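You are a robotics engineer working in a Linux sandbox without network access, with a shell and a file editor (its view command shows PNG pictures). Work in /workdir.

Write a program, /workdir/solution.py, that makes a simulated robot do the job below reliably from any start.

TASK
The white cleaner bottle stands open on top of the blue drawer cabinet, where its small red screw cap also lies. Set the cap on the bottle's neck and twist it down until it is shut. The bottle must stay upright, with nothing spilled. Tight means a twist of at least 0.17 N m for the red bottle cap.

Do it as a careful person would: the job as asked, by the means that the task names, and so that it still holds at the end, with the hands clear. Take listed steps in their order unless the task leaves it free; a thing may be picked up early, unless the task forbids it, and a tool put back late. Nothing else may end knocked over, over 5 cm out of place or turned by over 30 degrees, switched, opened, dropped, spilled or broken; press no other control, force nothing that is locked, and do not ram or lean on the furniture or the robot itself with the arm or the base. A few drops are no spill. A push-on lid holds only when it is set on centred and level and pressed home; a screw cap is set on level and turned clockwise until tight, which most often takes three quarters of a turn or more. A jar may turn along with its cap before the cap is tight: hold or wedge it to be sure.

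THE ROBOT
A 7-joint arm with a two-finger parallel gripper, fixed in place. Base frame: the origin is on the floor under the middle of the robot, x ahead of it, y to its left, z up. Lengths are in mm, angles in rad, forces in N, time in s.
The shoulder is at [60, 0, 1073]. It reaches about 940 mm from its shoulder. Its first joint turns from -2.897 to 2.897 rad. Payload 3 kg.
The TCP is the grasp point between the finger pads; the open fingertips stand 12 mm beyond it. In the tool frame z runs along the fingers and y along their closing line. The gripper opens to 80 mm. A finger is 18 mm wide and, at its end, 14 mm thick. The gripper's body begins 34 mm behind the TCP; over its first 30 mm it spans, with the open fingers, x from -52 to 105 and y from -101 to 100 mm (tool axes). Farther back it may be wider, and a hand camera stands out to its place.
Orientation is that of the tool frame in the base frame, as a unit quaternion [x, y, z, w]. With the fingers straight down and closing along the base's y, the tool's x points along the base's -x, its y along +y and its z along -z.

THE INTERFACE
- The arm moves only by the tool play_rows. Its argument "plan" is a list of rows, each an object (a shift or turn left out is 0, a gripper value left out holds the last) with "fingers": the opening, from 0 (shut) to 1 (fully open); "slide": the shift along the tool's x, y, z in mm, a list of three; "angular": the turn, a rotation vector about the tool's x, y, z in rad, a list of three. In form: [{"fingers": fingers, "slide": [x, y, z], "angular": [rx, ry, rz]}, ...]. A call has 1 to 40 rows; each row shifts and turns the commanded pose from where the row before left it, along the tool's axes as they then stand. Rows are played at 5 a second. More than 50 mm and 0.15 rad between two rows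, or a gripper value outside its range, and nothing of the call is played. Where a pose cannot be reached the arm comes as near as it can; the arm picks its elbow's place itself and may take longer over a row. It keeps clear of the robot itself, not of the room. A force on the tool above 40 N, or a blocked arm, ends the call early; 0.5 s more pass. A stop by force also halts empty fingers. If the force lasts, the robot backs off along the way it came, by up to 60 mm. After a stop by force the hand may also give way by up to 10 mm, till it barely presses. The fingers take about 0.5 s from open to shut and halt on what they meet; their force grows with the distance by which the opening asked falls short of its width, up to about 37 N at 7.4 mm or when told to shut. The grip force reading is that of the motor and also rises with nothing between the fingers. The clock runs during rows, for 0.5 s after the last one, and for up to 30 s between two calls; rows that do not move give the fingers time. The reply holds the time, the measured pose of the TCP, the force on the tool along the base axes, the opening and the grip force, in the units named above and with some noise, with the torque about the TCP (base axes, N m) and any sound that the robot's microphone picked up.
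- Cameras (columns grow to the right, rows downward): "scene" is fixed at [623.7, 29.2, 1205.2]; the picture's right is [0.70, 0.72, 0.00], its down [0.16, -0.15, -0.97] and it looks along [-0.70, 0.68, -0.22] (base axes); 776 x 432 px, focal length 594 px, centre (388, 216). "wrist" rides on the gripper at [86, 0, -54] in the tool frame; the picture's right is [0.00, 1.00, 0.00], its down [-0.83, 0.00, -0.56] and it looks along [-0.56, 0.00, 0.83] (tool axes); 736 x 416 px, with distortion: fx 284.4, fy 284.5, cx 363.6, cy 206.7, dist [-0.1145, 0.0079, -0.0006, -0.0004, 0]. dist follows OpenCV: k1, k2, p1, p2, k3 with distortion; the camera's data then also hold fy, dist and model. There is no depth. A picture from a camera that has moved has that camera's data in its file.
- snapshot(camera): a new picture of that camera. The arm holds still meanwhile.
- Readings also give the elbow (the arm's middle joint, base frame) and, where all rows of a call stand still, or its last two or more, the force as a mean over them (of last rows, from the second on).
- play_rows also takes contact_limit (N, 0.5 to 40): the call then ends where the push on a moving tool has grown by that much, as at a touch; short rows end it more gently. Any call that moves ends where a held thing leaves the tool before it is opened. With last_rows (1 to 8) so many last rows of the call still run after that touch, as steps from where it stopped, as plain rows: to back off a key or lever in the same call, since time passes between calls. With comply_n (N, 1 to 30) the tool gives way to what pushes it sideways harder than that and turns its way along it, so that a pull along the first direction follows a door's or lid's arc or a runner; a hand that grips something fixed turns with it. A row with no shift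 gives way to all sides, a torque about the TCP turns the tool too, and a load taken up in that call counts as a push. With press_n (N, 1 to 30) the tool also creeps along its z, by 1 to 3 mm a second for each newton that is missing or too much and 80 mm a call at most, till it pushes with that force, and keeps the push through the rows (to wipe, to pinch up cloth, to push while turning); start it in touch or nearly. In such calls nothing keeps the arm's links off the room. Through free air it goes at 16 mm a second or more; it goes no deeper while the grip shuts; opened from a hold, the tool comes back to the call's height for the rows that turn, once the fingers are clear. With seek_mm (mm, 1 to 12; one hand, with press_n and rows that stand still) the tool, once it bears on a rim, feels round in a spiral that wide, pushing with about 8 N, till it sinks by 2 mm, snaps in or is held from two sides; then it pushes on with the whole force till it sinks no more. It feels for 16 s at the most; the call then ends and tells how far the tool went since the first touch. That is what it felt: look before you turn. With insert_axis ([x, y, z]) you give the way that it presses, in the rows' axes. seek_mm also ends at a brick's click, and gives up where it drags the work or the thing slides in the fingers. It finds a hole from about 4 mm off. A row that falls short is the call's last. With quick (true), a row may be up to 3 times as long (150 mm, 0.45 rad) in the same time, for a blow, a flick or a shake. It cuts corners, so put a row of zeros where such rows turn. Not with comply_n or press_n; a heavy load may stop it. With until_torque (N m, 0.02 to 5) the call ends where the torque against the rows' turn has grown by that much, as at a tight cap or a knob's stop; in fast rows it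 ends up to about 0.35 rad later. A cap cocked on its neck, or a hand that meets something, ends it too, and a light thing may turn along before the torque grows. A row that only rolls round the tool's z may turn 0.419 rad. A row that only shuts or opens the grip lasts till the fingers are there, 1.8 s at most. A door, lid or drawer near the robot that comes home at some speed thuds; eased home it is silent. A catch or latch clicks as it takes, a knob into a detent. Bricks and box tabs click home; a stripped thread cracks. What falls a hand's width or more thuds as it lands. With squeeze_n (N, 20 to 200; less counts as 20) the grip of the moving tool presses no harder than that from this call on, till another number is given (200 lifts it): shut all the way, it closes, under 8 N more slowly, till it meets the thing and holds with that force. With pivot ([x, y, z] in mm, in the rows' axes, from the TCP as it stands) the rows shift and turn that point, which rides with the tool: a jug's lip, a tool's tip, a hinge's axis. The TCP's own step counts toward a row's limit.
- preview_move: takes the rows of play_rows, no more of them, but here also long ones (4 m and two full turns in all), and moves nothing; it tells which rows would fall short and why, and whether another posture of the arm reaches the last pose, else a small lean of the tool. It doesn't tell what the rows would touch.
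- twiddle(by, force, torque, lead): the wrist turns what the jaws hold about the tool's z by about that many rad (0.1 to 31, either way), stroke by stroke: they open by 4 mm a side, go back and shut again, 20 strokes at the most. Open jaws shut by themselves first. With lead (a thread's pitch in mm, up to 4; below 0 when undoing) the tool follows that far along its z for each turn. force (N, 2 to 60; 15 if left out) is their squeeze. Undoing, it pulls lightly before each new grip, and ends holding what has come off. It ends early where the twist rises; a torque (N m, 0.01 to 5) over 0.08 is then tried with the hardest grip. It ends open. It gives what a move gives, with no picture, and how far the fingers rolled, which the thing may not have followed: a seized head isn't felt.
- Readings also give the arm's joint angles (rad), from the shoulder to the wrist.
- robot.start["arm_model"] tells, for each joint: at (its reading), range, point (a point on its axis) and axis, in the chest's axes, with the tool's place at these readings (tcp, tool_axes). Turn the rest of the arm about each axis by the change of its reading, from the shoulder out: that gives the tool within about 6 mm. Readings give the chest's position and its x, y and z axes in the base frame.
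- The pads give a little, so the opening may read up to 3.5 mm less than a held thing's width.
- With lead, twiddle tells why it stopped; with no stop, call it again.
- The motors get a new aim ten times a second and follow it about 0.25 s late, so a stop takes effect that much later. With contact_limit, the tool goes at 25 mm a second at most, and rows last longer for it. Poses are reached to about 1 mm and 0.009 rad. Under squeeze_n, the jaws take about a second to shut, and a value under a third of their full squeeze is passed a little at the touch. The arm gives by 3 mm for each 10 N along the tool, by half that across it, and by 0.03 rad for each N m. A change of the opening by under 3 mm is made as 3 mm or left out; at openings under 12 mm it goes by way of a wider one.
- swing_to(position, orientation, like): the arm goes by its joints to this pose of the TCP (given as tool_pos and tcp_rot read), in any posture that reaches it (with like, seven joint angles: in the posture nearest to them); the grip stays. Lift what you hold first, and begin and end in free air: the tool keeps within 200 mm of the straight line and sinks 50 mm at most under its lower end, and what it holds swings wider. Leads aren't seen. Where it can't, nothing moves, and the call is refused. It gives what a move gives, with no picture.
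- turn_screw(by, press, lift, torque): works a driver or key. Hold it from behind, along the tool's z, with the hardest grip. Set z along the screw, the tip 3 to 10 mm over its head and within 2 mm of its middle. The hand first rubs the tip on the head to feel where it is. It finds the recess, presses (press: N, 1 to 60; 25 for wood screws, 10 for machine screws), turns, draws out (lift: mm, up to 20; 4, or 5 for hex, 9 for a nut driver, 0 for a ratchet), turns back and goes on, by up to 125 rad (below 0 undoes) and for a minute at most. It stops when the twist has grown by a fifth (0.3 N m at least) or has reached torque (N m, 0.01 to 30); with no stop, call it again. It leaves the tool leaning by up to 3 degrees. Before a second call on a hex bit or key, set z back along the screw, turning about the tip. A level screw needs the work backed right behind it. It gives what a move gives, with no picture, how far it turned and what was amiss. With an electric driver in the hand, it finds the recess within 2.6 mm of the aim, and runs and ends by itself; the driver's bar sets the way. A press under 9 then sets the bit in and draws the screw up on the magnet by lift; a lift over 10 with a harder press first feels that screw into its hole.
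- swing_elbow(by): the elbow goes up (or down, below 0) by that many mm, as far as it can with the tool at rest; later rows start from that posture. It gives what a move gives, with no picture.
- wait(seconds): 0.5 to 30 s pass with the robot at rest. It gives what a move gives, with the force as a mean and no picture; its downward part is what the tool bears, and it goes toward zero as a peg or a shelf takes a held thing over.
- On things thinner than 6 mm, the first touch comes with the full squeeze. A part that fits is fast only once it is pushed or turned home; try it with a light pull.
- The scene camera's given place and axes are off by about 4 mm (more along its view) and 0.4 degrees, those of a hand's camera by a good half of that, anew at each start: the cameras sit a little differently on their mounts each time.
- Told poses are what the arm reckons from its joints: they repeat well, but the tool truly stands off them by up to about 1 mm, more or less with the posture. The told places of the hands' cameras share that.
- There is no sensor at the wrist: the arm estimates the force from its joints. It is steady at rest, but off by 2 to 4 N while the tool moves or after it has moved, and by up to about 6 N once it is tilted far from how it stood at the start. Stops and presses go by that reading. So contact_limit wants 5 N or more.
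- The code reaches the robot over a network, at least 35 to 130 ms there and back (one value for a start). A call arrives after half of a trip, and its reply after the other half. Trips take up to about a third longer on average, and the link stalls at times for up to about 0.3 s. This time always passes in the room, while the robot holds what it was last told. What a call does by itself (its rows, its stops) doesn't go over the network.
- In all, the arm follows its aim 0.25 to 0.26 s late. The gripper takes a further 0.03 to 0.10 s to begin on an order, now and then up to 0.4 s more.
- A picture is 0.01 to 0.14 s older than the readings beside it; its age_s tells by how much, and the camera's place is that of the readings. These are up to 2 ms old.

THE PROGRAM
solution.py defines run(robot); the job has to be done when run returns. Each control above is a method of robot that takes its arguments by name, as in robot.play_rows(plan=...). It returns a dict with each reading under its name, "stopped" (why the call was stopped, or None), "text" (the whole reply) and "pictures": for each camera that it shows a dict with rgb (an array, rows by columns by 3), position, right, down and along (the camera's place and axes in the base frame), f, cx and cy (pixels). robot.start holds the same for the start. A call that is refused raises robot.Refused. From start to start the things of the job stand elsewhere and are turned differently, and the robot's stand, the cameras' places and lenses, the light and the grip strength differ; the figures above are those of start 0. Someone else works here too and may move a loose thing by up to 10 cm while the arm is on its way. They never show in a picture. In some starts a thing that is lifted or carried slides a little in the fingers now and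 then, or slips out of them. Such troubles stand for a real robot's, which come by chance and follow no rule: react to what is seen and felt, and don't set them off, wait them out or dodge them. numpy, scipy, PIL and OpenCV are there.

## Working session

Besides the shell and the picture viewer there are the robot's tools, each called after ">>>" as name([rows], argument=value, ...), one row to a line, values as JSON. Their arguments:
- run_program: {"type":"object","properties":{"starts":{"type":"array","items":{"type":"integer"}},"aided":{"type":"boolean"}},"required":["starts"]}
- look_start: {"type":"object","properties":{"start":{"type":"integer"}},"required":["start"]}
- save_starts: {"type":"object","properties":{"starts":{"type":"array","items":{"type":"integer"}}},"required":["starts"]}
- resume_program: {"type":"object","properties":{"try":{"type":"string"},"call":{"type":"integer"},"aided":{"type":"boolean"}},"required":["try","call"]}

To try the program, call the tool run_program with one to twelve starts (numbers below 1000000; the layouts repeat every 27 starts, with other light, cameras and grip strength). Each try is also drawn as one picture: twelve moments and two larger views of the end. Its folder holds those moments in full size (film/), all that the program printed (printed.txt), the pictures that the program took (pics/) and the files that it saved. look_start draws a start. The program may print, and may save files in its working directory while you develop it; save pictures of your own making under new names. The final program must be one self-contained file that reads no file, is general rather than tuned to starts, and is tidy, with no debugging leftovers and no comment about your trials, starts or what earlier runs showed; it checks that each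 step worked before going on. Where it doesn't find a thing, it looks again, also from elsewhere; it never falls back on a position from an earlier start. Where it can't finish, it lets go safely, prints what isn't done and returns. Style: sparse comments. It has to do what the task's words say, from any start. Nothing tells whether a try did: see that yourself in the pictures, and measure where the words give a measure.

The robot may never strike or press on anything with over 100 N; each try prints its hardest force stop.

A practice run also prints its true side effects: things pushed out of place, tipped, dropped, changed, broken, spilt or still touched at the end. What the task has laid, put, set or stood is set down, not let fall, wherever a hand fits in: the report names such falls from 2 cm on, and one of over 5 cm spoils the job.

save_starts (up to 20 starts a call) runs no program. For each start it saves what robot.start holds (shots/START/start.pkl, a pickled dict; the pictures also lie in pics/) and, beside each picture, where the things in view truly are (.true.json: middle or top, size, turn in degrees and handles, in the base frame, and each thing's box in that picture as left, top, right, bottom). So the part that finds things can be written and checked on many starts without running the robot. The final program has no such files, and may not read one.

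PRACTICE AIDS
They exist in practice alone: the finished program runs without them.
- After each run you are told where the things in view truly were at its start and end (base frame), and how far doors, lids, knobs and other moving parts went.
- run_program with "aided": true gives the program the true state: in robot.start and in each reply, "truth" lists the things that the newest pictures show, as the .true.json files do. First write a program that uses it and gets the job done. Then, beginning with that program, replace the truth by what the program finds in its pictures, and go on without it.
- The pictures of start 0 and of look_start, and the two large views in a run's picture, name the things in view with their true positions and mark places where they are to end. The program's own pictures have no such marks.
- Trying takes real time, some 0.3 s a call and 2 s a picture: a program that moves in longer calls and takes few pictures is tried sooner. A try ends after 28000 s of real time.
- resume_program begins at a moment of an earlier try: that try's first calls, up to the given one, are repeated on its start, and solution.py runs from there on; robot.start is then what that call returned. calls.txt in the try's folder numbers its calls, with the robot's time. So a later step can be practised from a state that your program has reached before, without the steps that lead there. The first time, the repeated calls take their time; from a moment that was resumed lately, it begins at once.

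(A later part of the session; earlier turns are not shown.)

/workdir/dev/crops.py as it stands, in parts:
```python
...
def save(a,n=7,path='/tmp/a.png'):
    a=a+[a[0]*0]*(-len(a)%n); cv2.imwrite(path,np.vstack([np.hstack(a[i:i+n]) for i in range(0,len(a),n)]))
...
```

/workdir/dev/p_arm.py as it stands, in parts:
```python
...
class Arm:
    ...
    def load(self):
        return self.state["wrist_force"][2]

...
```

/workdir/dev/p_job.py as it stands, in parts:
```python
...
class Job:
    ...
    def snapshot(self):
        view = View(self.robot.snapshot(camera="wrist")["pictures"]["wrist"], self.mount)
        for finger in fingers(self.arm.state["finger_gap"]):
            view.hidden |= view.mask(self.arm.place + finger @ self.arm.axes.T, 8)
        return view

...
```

>>> run_program(starts=[540,541,542,543,544,545,546,547,548,549,550,551], aided=false)

```text
start 540: the program ran to its end; ended at 266 s after 143 calls; force stops 0; side effects: none; picture: runs/048_start540/film.png
truly, at the start (base frame, mm): cleaner bottle middle [71.0, 594.0, 874.0], turned -27.0 degrees; blue wiping cloth middle [242.0, 482.0, 801.0], its own corners [[116.0, 360.0, 801.0], [355.0, 355.0, 802.0], [362.0, 597.0, 801.0], [123.0, 601.0, 801.0]], 100% lying open; red bottle cap middle [261.0, 670.0, 808.0], turned 0.0 degrees; steel dish middle [381.0, 770.0, 825.0], turned 0.0 degrees
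truly, at the end (base frame, mm): cleaner bottle middle [77.0, 593.0, 874.0], turned -56.0 degrees; red bottle cap middle [77.0, 593.0, 944.0], turned 50.0 degrees; blue wiping cloth middle [242.0, 482.0, 801.0], its own corners [[116.0, 360.0, 801.0], [355.0, 355.0, 802.0], [362.0, 597.0, 801.0], [123.0, 601.0, 801.0]], 100% lying open; tub lid middle [-140.0, 750.0, 776.0], turned 0.0 degrees; sponge middle [-140.0, 580.0, 736.0]
truly, parts that move: top cabinet drawer slides from 0 (shut) to 420 (open) mm: 0 at the start, 0 to 0 on the way, 0 at the end
The cap is on the bottle and tight, at about 0.22 N m.

start 541: the program ran to its end; ended at 290 s after 172 calls; force stops 0; side effects: none; picture: runs/048_start541/film.png
truly, at the start (base frame, mm): cleaner bottle middle [45.0, 755.0, 874.0], turned -135.0 degrees
truly, at the end (base frame, mm): cleaner bottle middle [41.0, 754.0, 874.0], turned -159.0 degrees; red bottle cap middle [41.0, 754.0, 944.0], turned 62.0 degrees; steel dish middle [273.0, 770.0, 825.0], turned 0.0 degrees; tub lid middle [-140.0, 750.0, 776.0], turned 0.0 degrees; parts tub middle [-140.0, 750.0, 749.0], turned 0.0 degrees; label printer plug middle [-140.0, 925.0, 753.0], turned 0.0 degrees
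truly, parts that move: print button slides from 0 (shut) to 3 (open) mm: -0 at the start, -0 to -0 on the way, -0 at the end
The cap is on the bottle and tight, at about 0.23 N m.

start 542: the program ran to its end; ended at 255 s after 143 calls; force stops 1, the hardest at 40 N; side effects: none; picture: runs/048_start542/film.png
truly, at the start (base frame, mm): cleaner bottle middle [203.0, 692.0, 874.0], turned -136.0 degrees; blue wiping cloth middle [242.0, 482.0, 801.0], its own corners [[116.0, 360.0, 801.0], [355.0, 355.0, 802.0], [362.0, 597.0, 801.0], [123.0, 601.0, 801.0]], 100% lying open
truly, at the end (base frame, mm): cleaner bottle middle [199.0, 692.0, 874.0], turned -160.0 degrees; red bottle cap middle [199.0, 692.0, 944.0], turned -143.0 degrees; steel dish middle [220.0, 812.0, 825.0], turned 0.0 degrees; blue wiping cloth middle [242.0, 482.0, 801.0], its own corners [[116.0, 360.0, 801.0], [355.0, 355.0, 802.0], [362.0, 597.0, 801.0], [123.0, 601.0, 801.0]], 100% lying open
truly, parts that move: top cabinet drawer slides from 0 (shut) to 420 (open) mm: 0 at the start, 0 to 0 on the way, 0 at the end
The cap is on the bottle and tight, at about 0.24 N m.

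start 543: the program ran to its end; ended at 258 s after 132 calls; force stops 0; side effects: none; picture: runs/048_start543/film.png
truly, at the start (base frame, mm): cleaner bottle middle [135.0, 754.0, 874.0], turned -147.0 degrees; blue wiping cloth middle [292.0, 482.0, 801.0], its own corners [[166.0, 360.0, 801.0], [405.0, 355.0, 802.0], [412.0, 597.0, 801.0], [173.0, 601.0, 801.0]], 100% lying open
truly, at the end (base frame, mm): cleaner bottle middle [136.0, 756.0, 874.0], turned -170.0 degrees; red bottle cap middle [136.0, 756.0, 944.0], turned 145.0 degrees; steel dish middle [237.0, 770.0, 825.0], turned 0.0 degrees; tub lid middle [-90.0, 750.0, 776.0], turned 0.0 degrees; parts tub middle [-90.0, 750.0, 749.0], turned 0.0 degrees; blue wiping cloth middle [292.0, 482.0, 801.0], its own corners [[166.0, 360.0, 801.0], [405.0, 355.0, 802.0], [412.0, 597.0, 801.0], [173.0, 601.0, 801.0]], 100% lying open
truly, parts that move: top cabinet drawer slides from 0 (shut) to 420 (open) mm: 0 at the start, 0 to 0 on the way, 0 at the end; print button slides from 0 (shut) to 3 (open) mm: -0 at the start, -0 to -0 on the way, -0 at the end
The cap is on the bottle and tight, at about 0.24 N m.

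start 544: the program ran to its end; ended at 409 s after 229 calls; force stops 0; side effects: none; picture: runs/048_start544/film.png
truly, at the start (base frame, mm): cleaner bottle middle [461.0, 665.0, 874.0], turned 94.0 degrees; blue wiping cloth middle [292.0, 532.0, 801.0], its own corners [[166.0, 410.0, 801.0], [405.0, 405.0, 802.0], [412.0, 647.0, 801.0], [173.0, 651.0, 801.0]], 100% lying open
truly, at the end (base frame, mm): cleaner bottle middle [462.0, 668.0, 874.0], turned 46.0 degrees; red bottle cap middle [462.0, 668.0, 944.0], turned 139.0 degrees; steel dish middle [451.0, 820.0, 825.0], turned 0.0 degrees; blue wiping cloth middle [292.0, 532.0, 801.0], its own corners [[166.0, 410.0, 801.0], [405.0, 405.0, 802.0], [412.0, 647.0, 801.0], [173.0, 651.0, 801.0]], 100% lying open
truly, parts that move: top cabinet drawer slides from 0 (shut) to 420 (open) mm: 0 at the start, 0 to 0 on the way, 0 at the end
The cap is on the bottle and tight, at about 0.25 N m.

start 545: the program ran to its end; ended at 436 s after 263 calls; force stops 2, the hardest at 40 N; side effects: none; picture: runs/048_start545/film.png
truly, at the start (base frame, mm): cleaner bottle middle [233.0, 717.0, 874.0], turned 64.0 degrees; blue wiping cloth middle [342.0, 532.0, 801.0], its own corners [[216.0, 410.0, 801.0], [455.0, 405.0, 802.0], [462.0, 647.0, 801.0], [223.0, 651.0, 801.0]], 100% lying open; red bottle cap middle [155.0, 720.0, 808.0], turned 0.0 degrees
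truly, at the end (base frame, mm): cleaner bottle middle [237.0, 717.0, 874.0], turned -17.0 degrees; red bottle cap middle [237.0, 717.0, 944.0], turned 158.0 degrees; steel dish middle [275.0, 820.0, 825.0], turned 0.0 degrees; blue wiping cloth middle [342.0, 532.0, 801.0], its own corners [[216.0, 410.0, 801.0], [455.0, 405.0, 802.0], [462.0, 647.0, 801.0], [223.0, 651.0, 801.0]], 100% lying open; tub lid middle [-40.0, 800.0, 776.0], turned 0.0 degrees
truly, parts that move: top cabinet drawer slides from 0 (shut) to 420 (open) mm: 0 at the start, 0 to 0 on the way, 0 at the end
The cap is on the bottle and tight, at about 0.23 N m.

start 546: the program ran to its end; ended at 279 s after 156 calls; force stops 1, the hardest at 41 N; side effects: none; picture: runs/048_start546/film.png
truly, at the start (base frame, mm): cleaner bottle middle [18.0, 820.0, 874.0], turned 132.0 degrees
truly, at the end (base frame, mm): cleaner bottle middle [16.0, 817.0, 874.0], turned 113.0 degrees; red bottle cap middle [16.0, 817.0, 944.0], turned 122.0 degrees; tub lid middle [-140.0, 800.0, 776.0], turned 0.0 degrees; steel dish middle [220.0, 889.0, 825.0], turned 0.0 degrees; parts tub middle [-140.0, 800.0, 749.0], turned 0.0 degrees; sponge middle [-140.0, 630.0, 736.0]; blue wiping cloth middle [242.0, 532.0, 801.0], its own corners [[116.0, 410.0, 801.0], [355.0, 405.0, 802.0], [362.0, 647.0, 801.0], [123.0, 651.0, 801.0]], 100% lying open
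truly, parts that move: top cabinet drawer slides from 0 (shut) to 420 (open) mm: 0 at the start, 0 to 0 on the way, 0 at the end; print button slides from 0 (shut) to 3 (open) mm: -0 at the start, -0 to -0 on the way, -0 at the end; label printer lid turns from 0 (shut) to 100 (open) degrees: -0 at the start, -0 to -0 on the way, -0 at the end
The cap is on the bottle and tight, at about 0.24 N m.

start 547: the program ran to its end; ended at 305 s after 167 calls; force stops 0; side effects: none; picture: runs/048_start547/film.png
truly, at the start (base frame, mm): cleaner bottle middle [26.0, 685.0, 874.0], turned 126.0 degrees; blue wiping cloth middle [242.0, 482.0, 801.0], its own corners [[116.0, 360.0, 801.0], [355.0, 355.0, 802.0], [362.0, 597.0, 801.0], [123.0, 601.0, 801.0]], 100% lying open; red bottle cap middle [274.0, 670.0, 808.0], turned 0.0 degrees; top cabinet drawer middle [240.0, 474.0, 670.0], slid to 0.0 (shut 0.0, open 420.0); steel dish middle [394.0, 770.0, 825.0], turned 0.0 degrees
truly, at the end (base frame, mm): cleaner bottle middle [29.0, 687.0, 874.0], turned 94.0 degrees; red bottle cap middle [29.0, 687.0, 944.0], turned 145.0 degrees; tub lid middle [-140.0, 750.0, 776.0], turned 0.0 degrees; parts tub middle [-140.0, 750.0, 749.0], turned 0.0 degrees; sponge middle [-140.0, 580.0, 736.0]; blue wiping cloth middle [242.0, 482.0, 801.0], its own corners [[116.0, 360.0, 801.0], [355.0, 355.0, 802.0], [362.0, 597.0, 801.0], [123.0, 601.0, 801.0]], 100% lying open
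truly, parts that move: top cabinet drawer slides from 0 (shut) to 420 (open) mm: 0 at the start, 0 to 0 on the way, 0 at the end; print button slides from 0 (shut) to 3 (open) mm: -0 at the start, -0 to -0 on the way, -0 at the end
The cap is on the bottle and tight, at about 0.24 N m.

start 548: the program ran to its end; ended at 301 s after 164 calls; force stops 0; side effects: none; picture: runs/048_start548/film.png
truly, at the start (base frame, mm): cleaner bottle middle [239.0, 758.0, 874.0], turned -155.0 degrees; blue wiping cloth middle [292.0, 482.0, 801.0], its own corners [[166.0, 360.0, 801.0], [405.0, 355.0, 802.0], [412.0, 597.0, 801.0], [173.0, 601.0, 801.0]], 100% lying open
truly, at the end (base frame, mm): cleaner bottle middle [235.0, 760.0, 874.0], turned 165.0 degrees; red bottle cap middle [235.0, 760.0, 944.0], turned 112.0 degrees; steel dish middle [432.0, 770.0, 825.0], turned 0.0 degrees; blue wiping cloth middle [292.0, 482.0, 801.0], its own corners [[166.0, 360.0, 801.0], [405.0, 355.0, 802.0], [412.0, 597.0, 801.0], [173.0, 601.0, 801.0]], 100% lying open
truly, parts that move: top cabinet drawer slides from 0 (shut) to 420 (open) mm: 0 at the start, 0 to 0 on the way, 0 at the end
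The cap is on the bottle and tight, at about 0.23 N m.

start 549: the program ran to its end; ended at 325 s after 190 calls; force stops 0; side effects: none; picture: runs/048_start549/film.png
truly, at the start (base frame, mm): cleaner bottle middle [287.0, 745.0, 874.0], turned -122.0 degrees; blue wiping cloth middle [242.0, 482.0, 801.0], its own corners [[116.0, 360.0, 801.0], [355.0, 355.0, 802.0], [362.0, 597.0, 801.0], [123.0, 601.0, 801.0]], 100% lying open
truly, at the end (base frame, mm): cleaner bottle middle [287.0, 744.0, 874.0], turned -164.0 degrees; red bottle cap middle [287.0, 744.0, 944.0], turned 114.0 degrees; steel dish middle [220.0, 843.0, 825.0], turned 0.0 degrees; blue wiping cloth middle [242.0, 482.0, 801.0], its own corners [[116.0, 360.0, 801.0], [355.0, 355.0, 802.0], [362.0, 597.0, 801.0], [123.0, 601.0, 801.0]], 100% lying open
truly, parts that move: top cabinet drawer slides from 0 (shut) to 420 (open) mm: 0 at the start, 0 to 0 on the way, 0 at the end
The cap is on the bottle and tight, at about 0.21 N m.

start 550: the program ran to its end; ended at 252 s after 139 calls; force stops 0; side effects: none; picture: runs/048_start550/film.png
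truly, at the start (base frame, mm): cleaner bottle middle [174.0, 719.0, 874.0], turned 135.0 degrees
truly, at the end (base frame, mm): cleaner bottle middle [170.0, 718.0, 874.0], turned 113.0 degrees; red bottle cap middle [170.0, 718.0, 944.0], turned 49.0 degrees; steel dish middle [425.0, 770.0, 825.0], turned 0.0 degrees; blue wiping cloth middle [292.0, 482.0, 801.0], its own corners [[166.0, 360.0, 801.0], [405.0, 355.0, 802.0], [412.0, 597.0, 801.0], [173.0, 601.0, 801.0]], 100% lying open; tub lid middle [-90.0, 750.0, 776.0], turned 0.0 degrees
truly, parts that move: top cabinet drawer slides from 0 (shut) to 420 (open) mm: 0 at the start, 0 to 0 on the way, 0 at the end
The cap is on the bottle and tight, at about 0.21 N m.

start 551: the program ran to its end; ended at 252 s after 134 calls; force stops 0; side effects: none; picture: runs/048_start551/film.png
truly, at the start (base frame, mm): cleaner bottle middle [107.0, 738.0, 874.0], turned 1.0 degrees; flux remover spray button middle [-385.0, 670.0, 862.0], slid to -0.0 (shut 0.0, open 3.0); job card middle [-220.0, 590.0, 720.0], turned -3.0 degrees
truly, at the end (base frame, mm): cleaner bottle middle [116.0, 739.0, 874.0], turned -22.0 degrees; red bottle cap middle [116.0, 739.0, 944.0], turned 67.0 degrees; tub lid middle [-40.0, 750.0, 776.0], turned 0.0 degrees; steel dish middle [320.0, 866.0, 825.0], turned 0.0 degrees; parts tub middle [-40.0, 750.0, 749.0], turned 0.0 degrees; label printer plug middle [-40.0, 925.0, 753.0], turned 0.0 degrees; sponge middle [-40.0, 580.0, 736.0]
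truly, parts that move: flux remover spray button slides from 0 (shut) to 3 (open) mm: -0 at the start, -0 to -0 on the way, -0 at the end; print button slides from 0 (shut) to 3 (open) mm: -0 at the start, -0 to -0 on the way, -0 at the end; label printer lid turns from 0 (shut) to 100 (open) degrees: -0 at the start, -0 to -0 on the way, -0 at the end; label printer switch turns from 0 (shut) to 60 (open) degrees: 0 at the start, 0 to 0 on the way, 0 at the end
The cap is on the bottle and tight, at about 0.19 N m.
```

View /workdir/runs/048_start545/film.png

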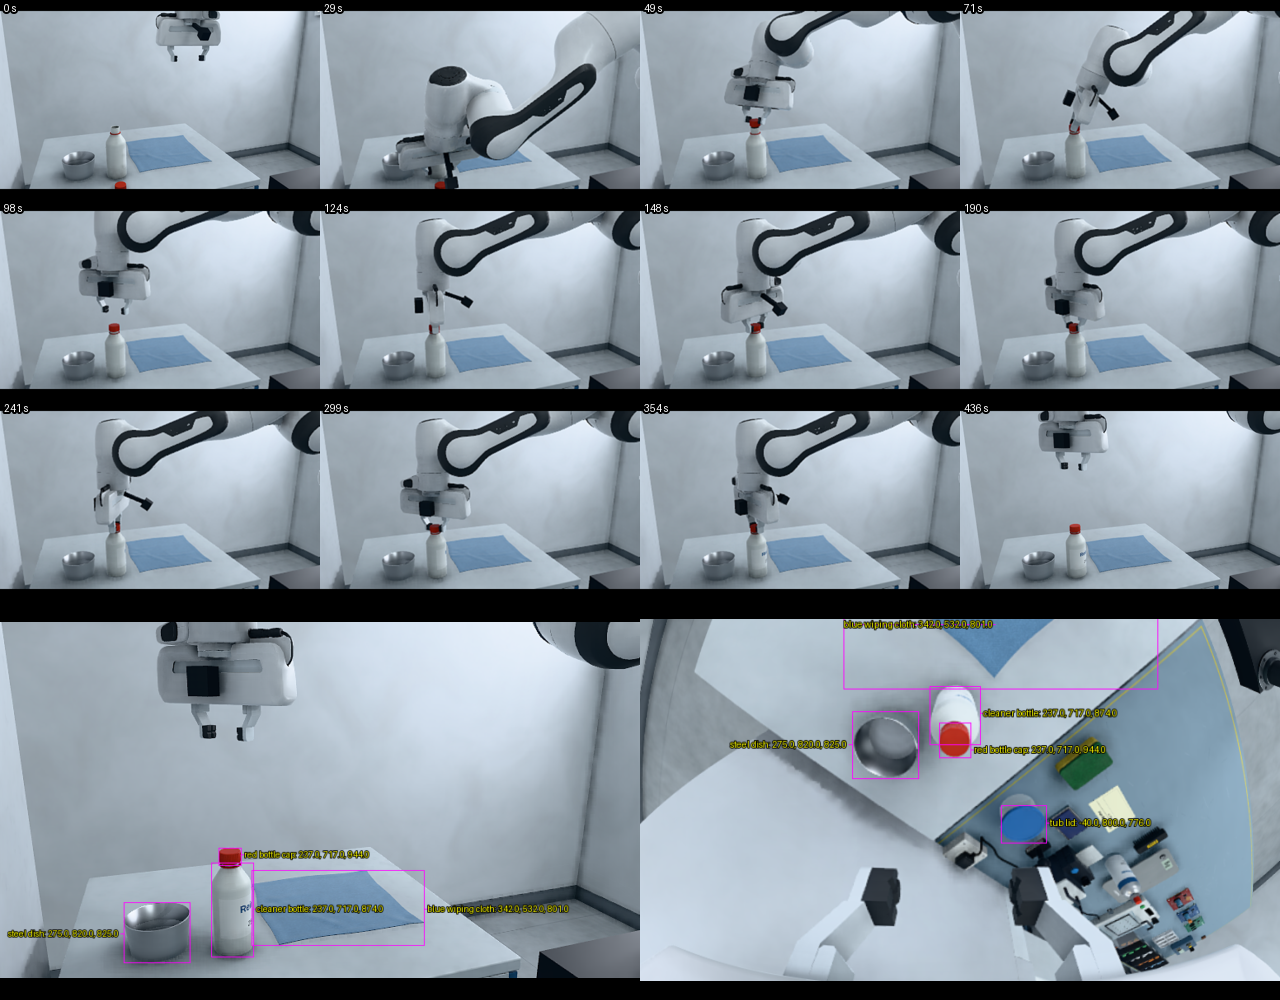

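```bash
cd /workdir; ls runs/048_start545 runs/048_start545/pics | head -80; cut -c1-170 runs/048_start545/calls.txt | head -70; cat runs/048_start545/pics/$(ls runs/048_start545/pics | grep json | sed -n 5p)
```

```text
runs/048_start545:
calls.txt
film
film.png
pics
printed.txt
solution.py

runs/048_start545/pics:
000_scene.json
000_scene.png
000_wrist.json
000_wrist.png
004_wrist.json
004_wrist.png
007_wrist.json
007_wrist.png
009_wrist.json
009_wrist.png
012_wrist.json
012_wrist.png
014_wrist.json
014_wrist.png
017_wrist.json
017_wrist.png
021_wrist.json
021_wrist.png
024_wrist.json
024_wrist.png
026_wrist.json
026_wrist.png
028_wrist.json
028_wrist.png
033_wrist.json
033_wrist.png
035_wrist.json
035_wrist.png
037_wrist.json
037_wrist.png
043_wrist.json
043_wrist.png
048_wrist.json
048_wrist.png
082_wrist.json
082_wrist.png
129_wrist.json
129_wrist.png
200_wrist.json
200_wrist.png
262_wrist.json
262_wrist.png
301_wrist.json
301_wrist.png
1 0.1 s preview_move
2 2.0 s play_rows
3 4.0 s play_rows
4 4.0 s snapshot
5 6.0 s play_rows
6 6.0 s snapshot
7 8.0 s play_rows
8 8.0 s snapshot
9 12.4 s play_rows
10 12.4 s snapshot
11 15.3 s play_rows
12 15.4 s snapshot
13 18.3 s play_rows
14 18.3 s snapshot
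15 19.2 s preview_move
16 21.6 s play_rows
17 22.7 s play_rows
18 22.8 s snapshot
19 29.5 s play_rows
20 29.5 s snapshot
21 32.5 s play_rows
22 32.6 s snapshot
23 33.9 s play_rows
24 33.9 s snapshot
25 36.7 s play_rows
26 42.9 s play_rows
27 42.9 s snapshot
28 44.2 s play_rows
29 44.2 s snapshot
30 45.5 s play_rows
31 45.5 s snapshot
32 47.1 s play_rows
33 48.6 s play_rows
34 50.2 s play_rows
35 51.6 s play_rows
36 51.7 s snapshot
37 53.0 s play_rows
38 54.5 s play_rows
39 57.2 s play_rows
40 57.3 s snapshot
41 58.7 s play_rows
42 60.0 s play_rows
43 61.4 s play_rows
44 62.7 s play_rows
45 65.3 s play_rows
46 66.4 s play_rows
47 67.4 s play_rows
48 68.4 s play_rows
49 70.9 s play_rows
50 72.0 s play_rows
51 74.6 s play_rows
52 75.5 s play_rows
53 78.1 s play_rows
54 79.4 s play_rows
55 80.7 s play_rows
56 82.1 s play_rows
57 83.4 s play_rows
58 84.3 s play_rows
59 85.3 s play_rows
60 86.4 s play_rows
61 87.4 s play_rows
62 88.3 s play_rows
63 91.8 s play_rows
64 93.4 s play_rows
65 98.2 s play_rows
66 99.5 s play_rows
67 99.5 s snapshot
68 101.8 s play_rows
69 103.3 s play_rows
70 104.9 s play_rows
{"position": [156.9, 302.6, 1254.3], "right": [-0.8428, -0.5383, -0.0004], "down": [-0.4446, 0.6959, 0.564], "along": [-0.3033, 0.4755, -0.8258], "f": 284.4, "cx": 363.6, "cy": 206.7, "fy": 284.5, "dist": [-0.1145, 0.0079, -0.0006, -0.0004, 0], "model": "radial", "age_s": 0.045}
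```

```bash
cd /workdir; cat > dev/t_rel.py <<'E'
"""True turn of the cap on its thread in unaided tries: args run, then start:bottle0:bottle1:cap1."""
import sys,glob,json,numpy as np
run=sys.argv[1]
for a in sys.argv[2:]:
    s,b0,b1,c1=a.split(':'); 
    d=f'/workdir/runs/{run}_start{s}'
    P=[]
    for f in sorted(glob.glob(d+'/pics/*_wrist.json')):
        j=json.load(open(f)); r=np.array(j['right']); 
        y=r; z=np.array(j['along'])*0.83-np.array(j['down'])*0.56; x=np.cross(y,z)
        tcp=np.array(j['position'])-86*x+54*z
        P.append((int(f.split('/')[-1][:3]),tcp,np.degrees(np.arctan2(r[1],r[0]))))
    low=[i for i,p in enumerate(P) if p[1][2]<835]
    groups=1+sum(b-a>1 for a,b in zip(low,low[1:]))
    g=low[-1]
    seat=[i for i,p in enumerate(P) if i>g and p[1][2]<960]
    k=seat[0]
    touches=len(seat)
    cap_seat=P[k][2]-P[g][2]
    out='?' if b0=='' else '%.0f'%(((float(b1)-float(c1))-(float(b0)-cap_seat))%360)
    print(s,'grasps',groups,'touch pics',touches,'z',[round(P[i][1][2]) for i in seat],'turn on thread',out)
E
python dev/t_rel.py 048 540:-27:-56:50 541:-135:-159:62 542:-136:-160:-143 543:-147:-170:145 544:94:46:139 545:64:-17:158 546:132:113:122 547:126:94:145 548:-155:165:112 549:-122:-164:114 550:135:113:49 551:1:-22:67
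```

```text
540 grasps 1 touch pics 1 z [953] turn on thread 265
541 grasps 1 touch pics 1 z [954] turn on thread 263
542 grasps 1 touch pics 1 z [958] turn on thread 263
543 grasps 1 touch pics 1 z [957] turn on thread 262
544 grasps 1 touch pics 1 z [955] turn on thread 262
545 grasps 1 touch pics 1 z [958] turn on thread 261
546 grasps 1 touch pics 1 z [956] turn on thread 265
547 grasps 2 touch pics 1 z [956] turn on thread 258
548 grasps 1 touch pics 1 z [955] turn on thread 264
549 grasps 1 touch pics 1 z [954] turn on thread 261
550 grasps 1 touch pics 1 z [953] turn on thread 263
551 grasps 1 touch pics 1 z [954] turn on thread 262
```

```bash
cd /workdir; cat dev/show.sh; python - <<'E'
import glob,json,numpy as np
for f in sorted(glob.glob('/workdir/runs/048_start547/pics/*_wrist.json')):
    j=json.load(open(f)); r=np.array(j['right']); z=np.array(j['along'])*0.83-np.array(j['down'])*0.56; x=np.cross(r,z)
    print(f[-14:],np.round(np.array(j['position'])-86*x+54*z),round(np.degrees(np.arctan2(r[1],r[0]))),round(np.degrees(np.arcsin(x[2]))))
E
head -70 runs/048_start547/calls.txt | tr '\n' ';'
```

```text
grep -v '^note\|^look' $1/debug.txt | sed 's/stopped in row \([0-9]*\): the force on the tool changed.*got/touch@\1/; s/\.000//g; s/(steel d ([^)]*) [0-9]*)//' | cut -c1-${2:-200}
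000_wrist.json [ 267.  450. 1097.] 90 0
004_wrist.json [ 178.  362. 1201.] 122 0
007_wrist.json [ 178.  363. 1200.] 162 0
009_wrist.json [ 177.  362. 1201.] -158 0
012_wrist.json [  28.  687. 1025.] -120 0
014_wrist.json [  28.  685. 1025.] -177 0
017_wrist.json [  29.  684. 1025.] 125 0
022_wrist.json [ 277.  670. 1000.] 174 0
025_wrist.json [276. 669. 861.] 174 0
027_wrist.json [277. 670. 815.] 174 0
029_wrist.json [277. 670. 816.] 174 0
032_wrist.json [ 276.  670. 1000.] 174 0
036_wrist.json [  28.  685. 1025.] -177 0
038_wrist.json [ 243.  688. 1090.] 114 0
043_wrist.json [ 277.  670. 1001.] 173 0
046_wrist.json [277. 670. 859.] 173 0
048_wrist.json [276. 670. 815.] 173 0
050_wrist.json [276. 669. 815.] 174 0
054_wrist.json [  27.  683. 1000.] -112 0
057_wrist.json [ 26. 685. 983.] -111 0
059_wrist.json [ 26. 684. 971.] -111 0
062_wrist.json [ 26. 686. 965.] -112 0
072_wrist.json [ 27. 684. 956.] -112 0
106_wrist.json [ 28. 686. 977.] -112 0
137_wrist.json [ 30. 686. 978.] -111 0
198_wrist.json [ 31. 686. 973.] 171 0
1 0.1 s preview_move;2 2.0 s play_rows;3 3.8 s play_rows;4 3.9 s snapshot;5 6.0 s play_rows;6 6.1 s snapshot;7 8.1 s play_rows;8 8.2 s snapshot;9 12.9 s play_rows;10 13.0 s snapshot;11 16.0 s play_rows;12 16.1 s snapshot;13 19.1 s play_rows;14 19.2 s snapshot;15 20.2 s preview_move;16 23.0 s play_rows;17 24.2 s play_rows;18 24.4 s snapshot;19 31.3 s play_rows;20 31.4 s snapshot;21 34.6 s play_rows;22 34.7 s snapshot;23 36.0 s play_rows;24 36.1 s snapshot;25 38.8 s play_rows;26 38.9 s snapshot;27 42.9 s play_rows;28 45.8 s play_rows;29 45.9 s snapshot;30 49.2 s play_rows;31 49.3 s snapshot;32 50.6 s preview_move;33 53.6 s play_rows;34 54.6 s play_rows;35 54.8 s snapshot;36 61.8 s play_rows;37 61.9 s snapshot;38 65.0 s play_rows;39 65.1 s snapshot;40 66.5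 s play_rows;41 66.6 s snapshot;42 69.5 s play_rows;43 73.4 s play_rows;44 73.5 s snapshot;45 74.9 s play_rows;46 75.0 s snapshot;47 76.4 s play_rows;48 76.5 s snapshot;49 78.1 s play_rows;50 79.7 s play_rows;51 79.8 s snapshot;52 81.2 s play_rows;53 82.9 s play_rows;54 84.5 s play_rows;55 86.1 s play_rows;56 87.7 s play_rows;57 89.4 s play_rows;58 91.9 s play_rows;59 92.0 s snapshot;60 93.6 s play_rows;61 95.0 s play_rows;62 96.4 s play_rows;63 97.8 s play_rows;64 99.0 s play_rows;65 100.1 s play_rows;66 102.7 s play_rows;67 103.7 s play_rows;68 106.3 s play_rows;69 107.6 s play_rows;70 108.8 s play_rows;
```

View /workdir/runs/048_start547/film.png

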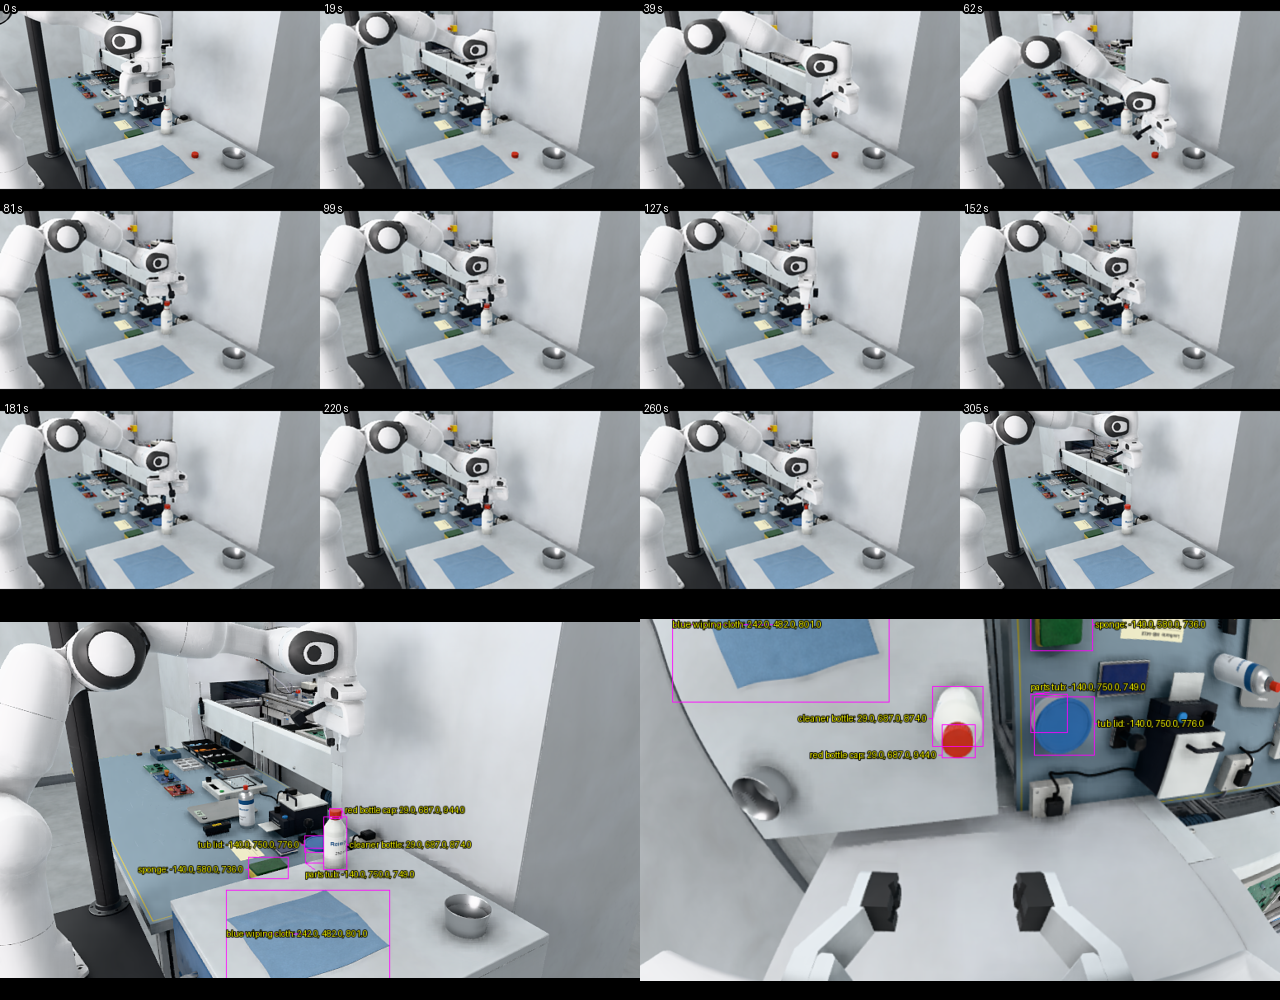

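```bash
cd /workdir; cp solution.py dev/final_v1.py; python - <<'E'
from PIL import Image
ims=[Image.open(f'/workdir/runs/048_start547/pics/{n}_wrist.png') for n in ('027','029','032','050')]
W,H=ims[0].size; m=Image.new('RGB',(2*W,2*H))
for i,im in enumerate(ims): m.paste(im,((i%2)*W,(i//2)*H))
m.save('/workdir/dev/m547.png')
E
cat > solution.py <<'E'
def run(robot):
    r = robot.snapshot(camera="wrist")
    print([(t["name"], t["centre"], t.get("yaw")) for t in r.get("truth", []) if "bottle" in t["name"]])
E
```

```text
(no output)
```

View /workdir/dev/m547.png

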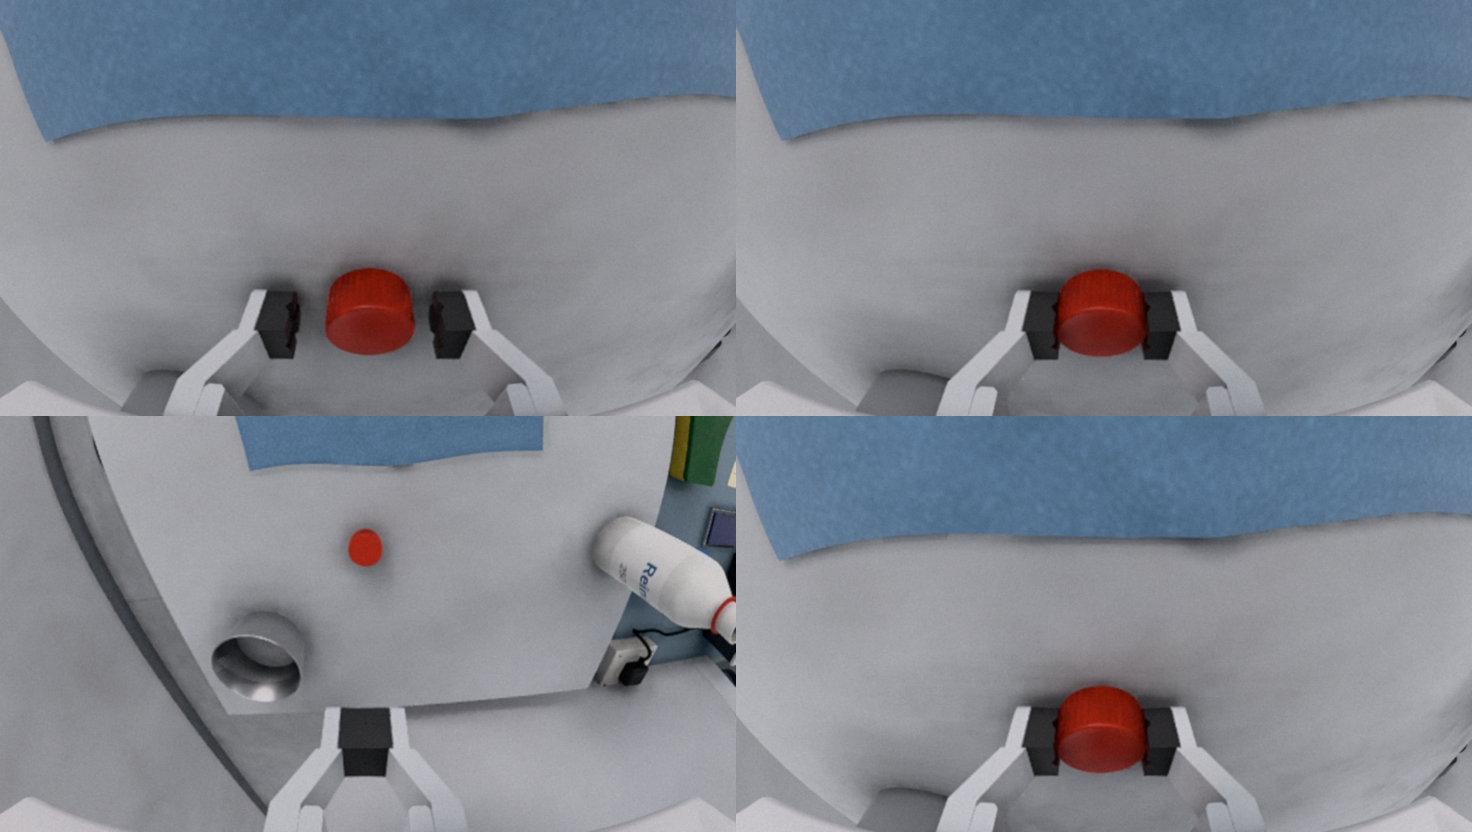

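>>> resume_program(try="048_start547", call=59, aided=true)

```text
start 547: the program ran to its end; ended at 92 s after 1 calls; force stops 0; side effects: solvent/cap is still touched; picture: runs/049_start547/film.png
truly, at the start (base frame, mm): cleaner bottle middle [26.0, 685.0, 874.0], turned 126.0 degrees; blue wiping cloth middle [242.0, 482.0, 801.0], its own corners [[116.0, 360.0, 801.0], [355.0, 355.0, 802.0], [362.0, 597.0, 801.0], [123.0, 601.0, 801.0]], 100% lying open; red bottle cap middle [274.0, 670.0, 808.0], turned 0.0 degrees; top cabinet drawer middle [240.0, 474.0, 670.0], slid to 0.0 (shut 0.0, open 420.0); steel dish middle [394.0, 770.0, 825.0], turned 0.0 degrees
truly, at the end (base frame, mm): cleaner bottle middle [25.0, 685.0, 874.0], turned 125.0 degrees; red bottle cap middle [26.0, 685.0, 947.0], turned 79.0 degrees; tub lid middle [-140.0, 750.0, 776.0], turned 0.0 degrees; parts tub middle [-140.0, 750.0, 749.0], turned 0.0 degrees; sponge middle [-140.0, 580.0, 736.0]; blue wiping cloth middle [242.0, 482.0, 801.0], its own corners [[116.0, 360.0, 801.0], [355.0, 355.0, 802.0], [362.0, 597.0, 801.0], [123.0, 601.0, 801.0]], 100% lying open; label printer plug middle [-140.0, 925.0, 753.0], turned 0.0 degrees; blue ink pad middle [-265.0, 690.0, 726.0], turned 0.0 degrees; label printer cord middle [-208.0, 876.0, 733.0]; rubber stamp middle [-275.0, 790.0, 759.0], turned 90.0 degrees; steel dish middle [394.0, 770.0, 825.0], turned 0.0 degrees; top cabinet drawer middle [240.0, 474.0, 670.0], slid to 0.0 (shut 0.0, open 420.0); print button middle [-357.0, 750.0, 784.0], slid to -0.0 (shut 0.0, open 3.0); job card middle [-320.0, 590.0, 720.0], turned -3.0 degrees
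truly, parts that move: top cabinet drawer slides from 0 (shut) to 420 (open) mm: 0 at the start, 0 to 0 on the way, 0 at the end; print button slides from 0 (shut) to 3 (open) mm: -0 at the start, -0 to -0 on the way, -0 at the end
[('cleaner bottle', [25.0, 685.0, 874.0], 125.0), ('red bottle cap', [26.0, 685.0, 947.0], 79.0)]
```

```bash
cd /workdir; cp dev/final_v1.py solution.py; cmp solution.py runs/048_start547/solution.py && echo restored
```

```text
restored
```

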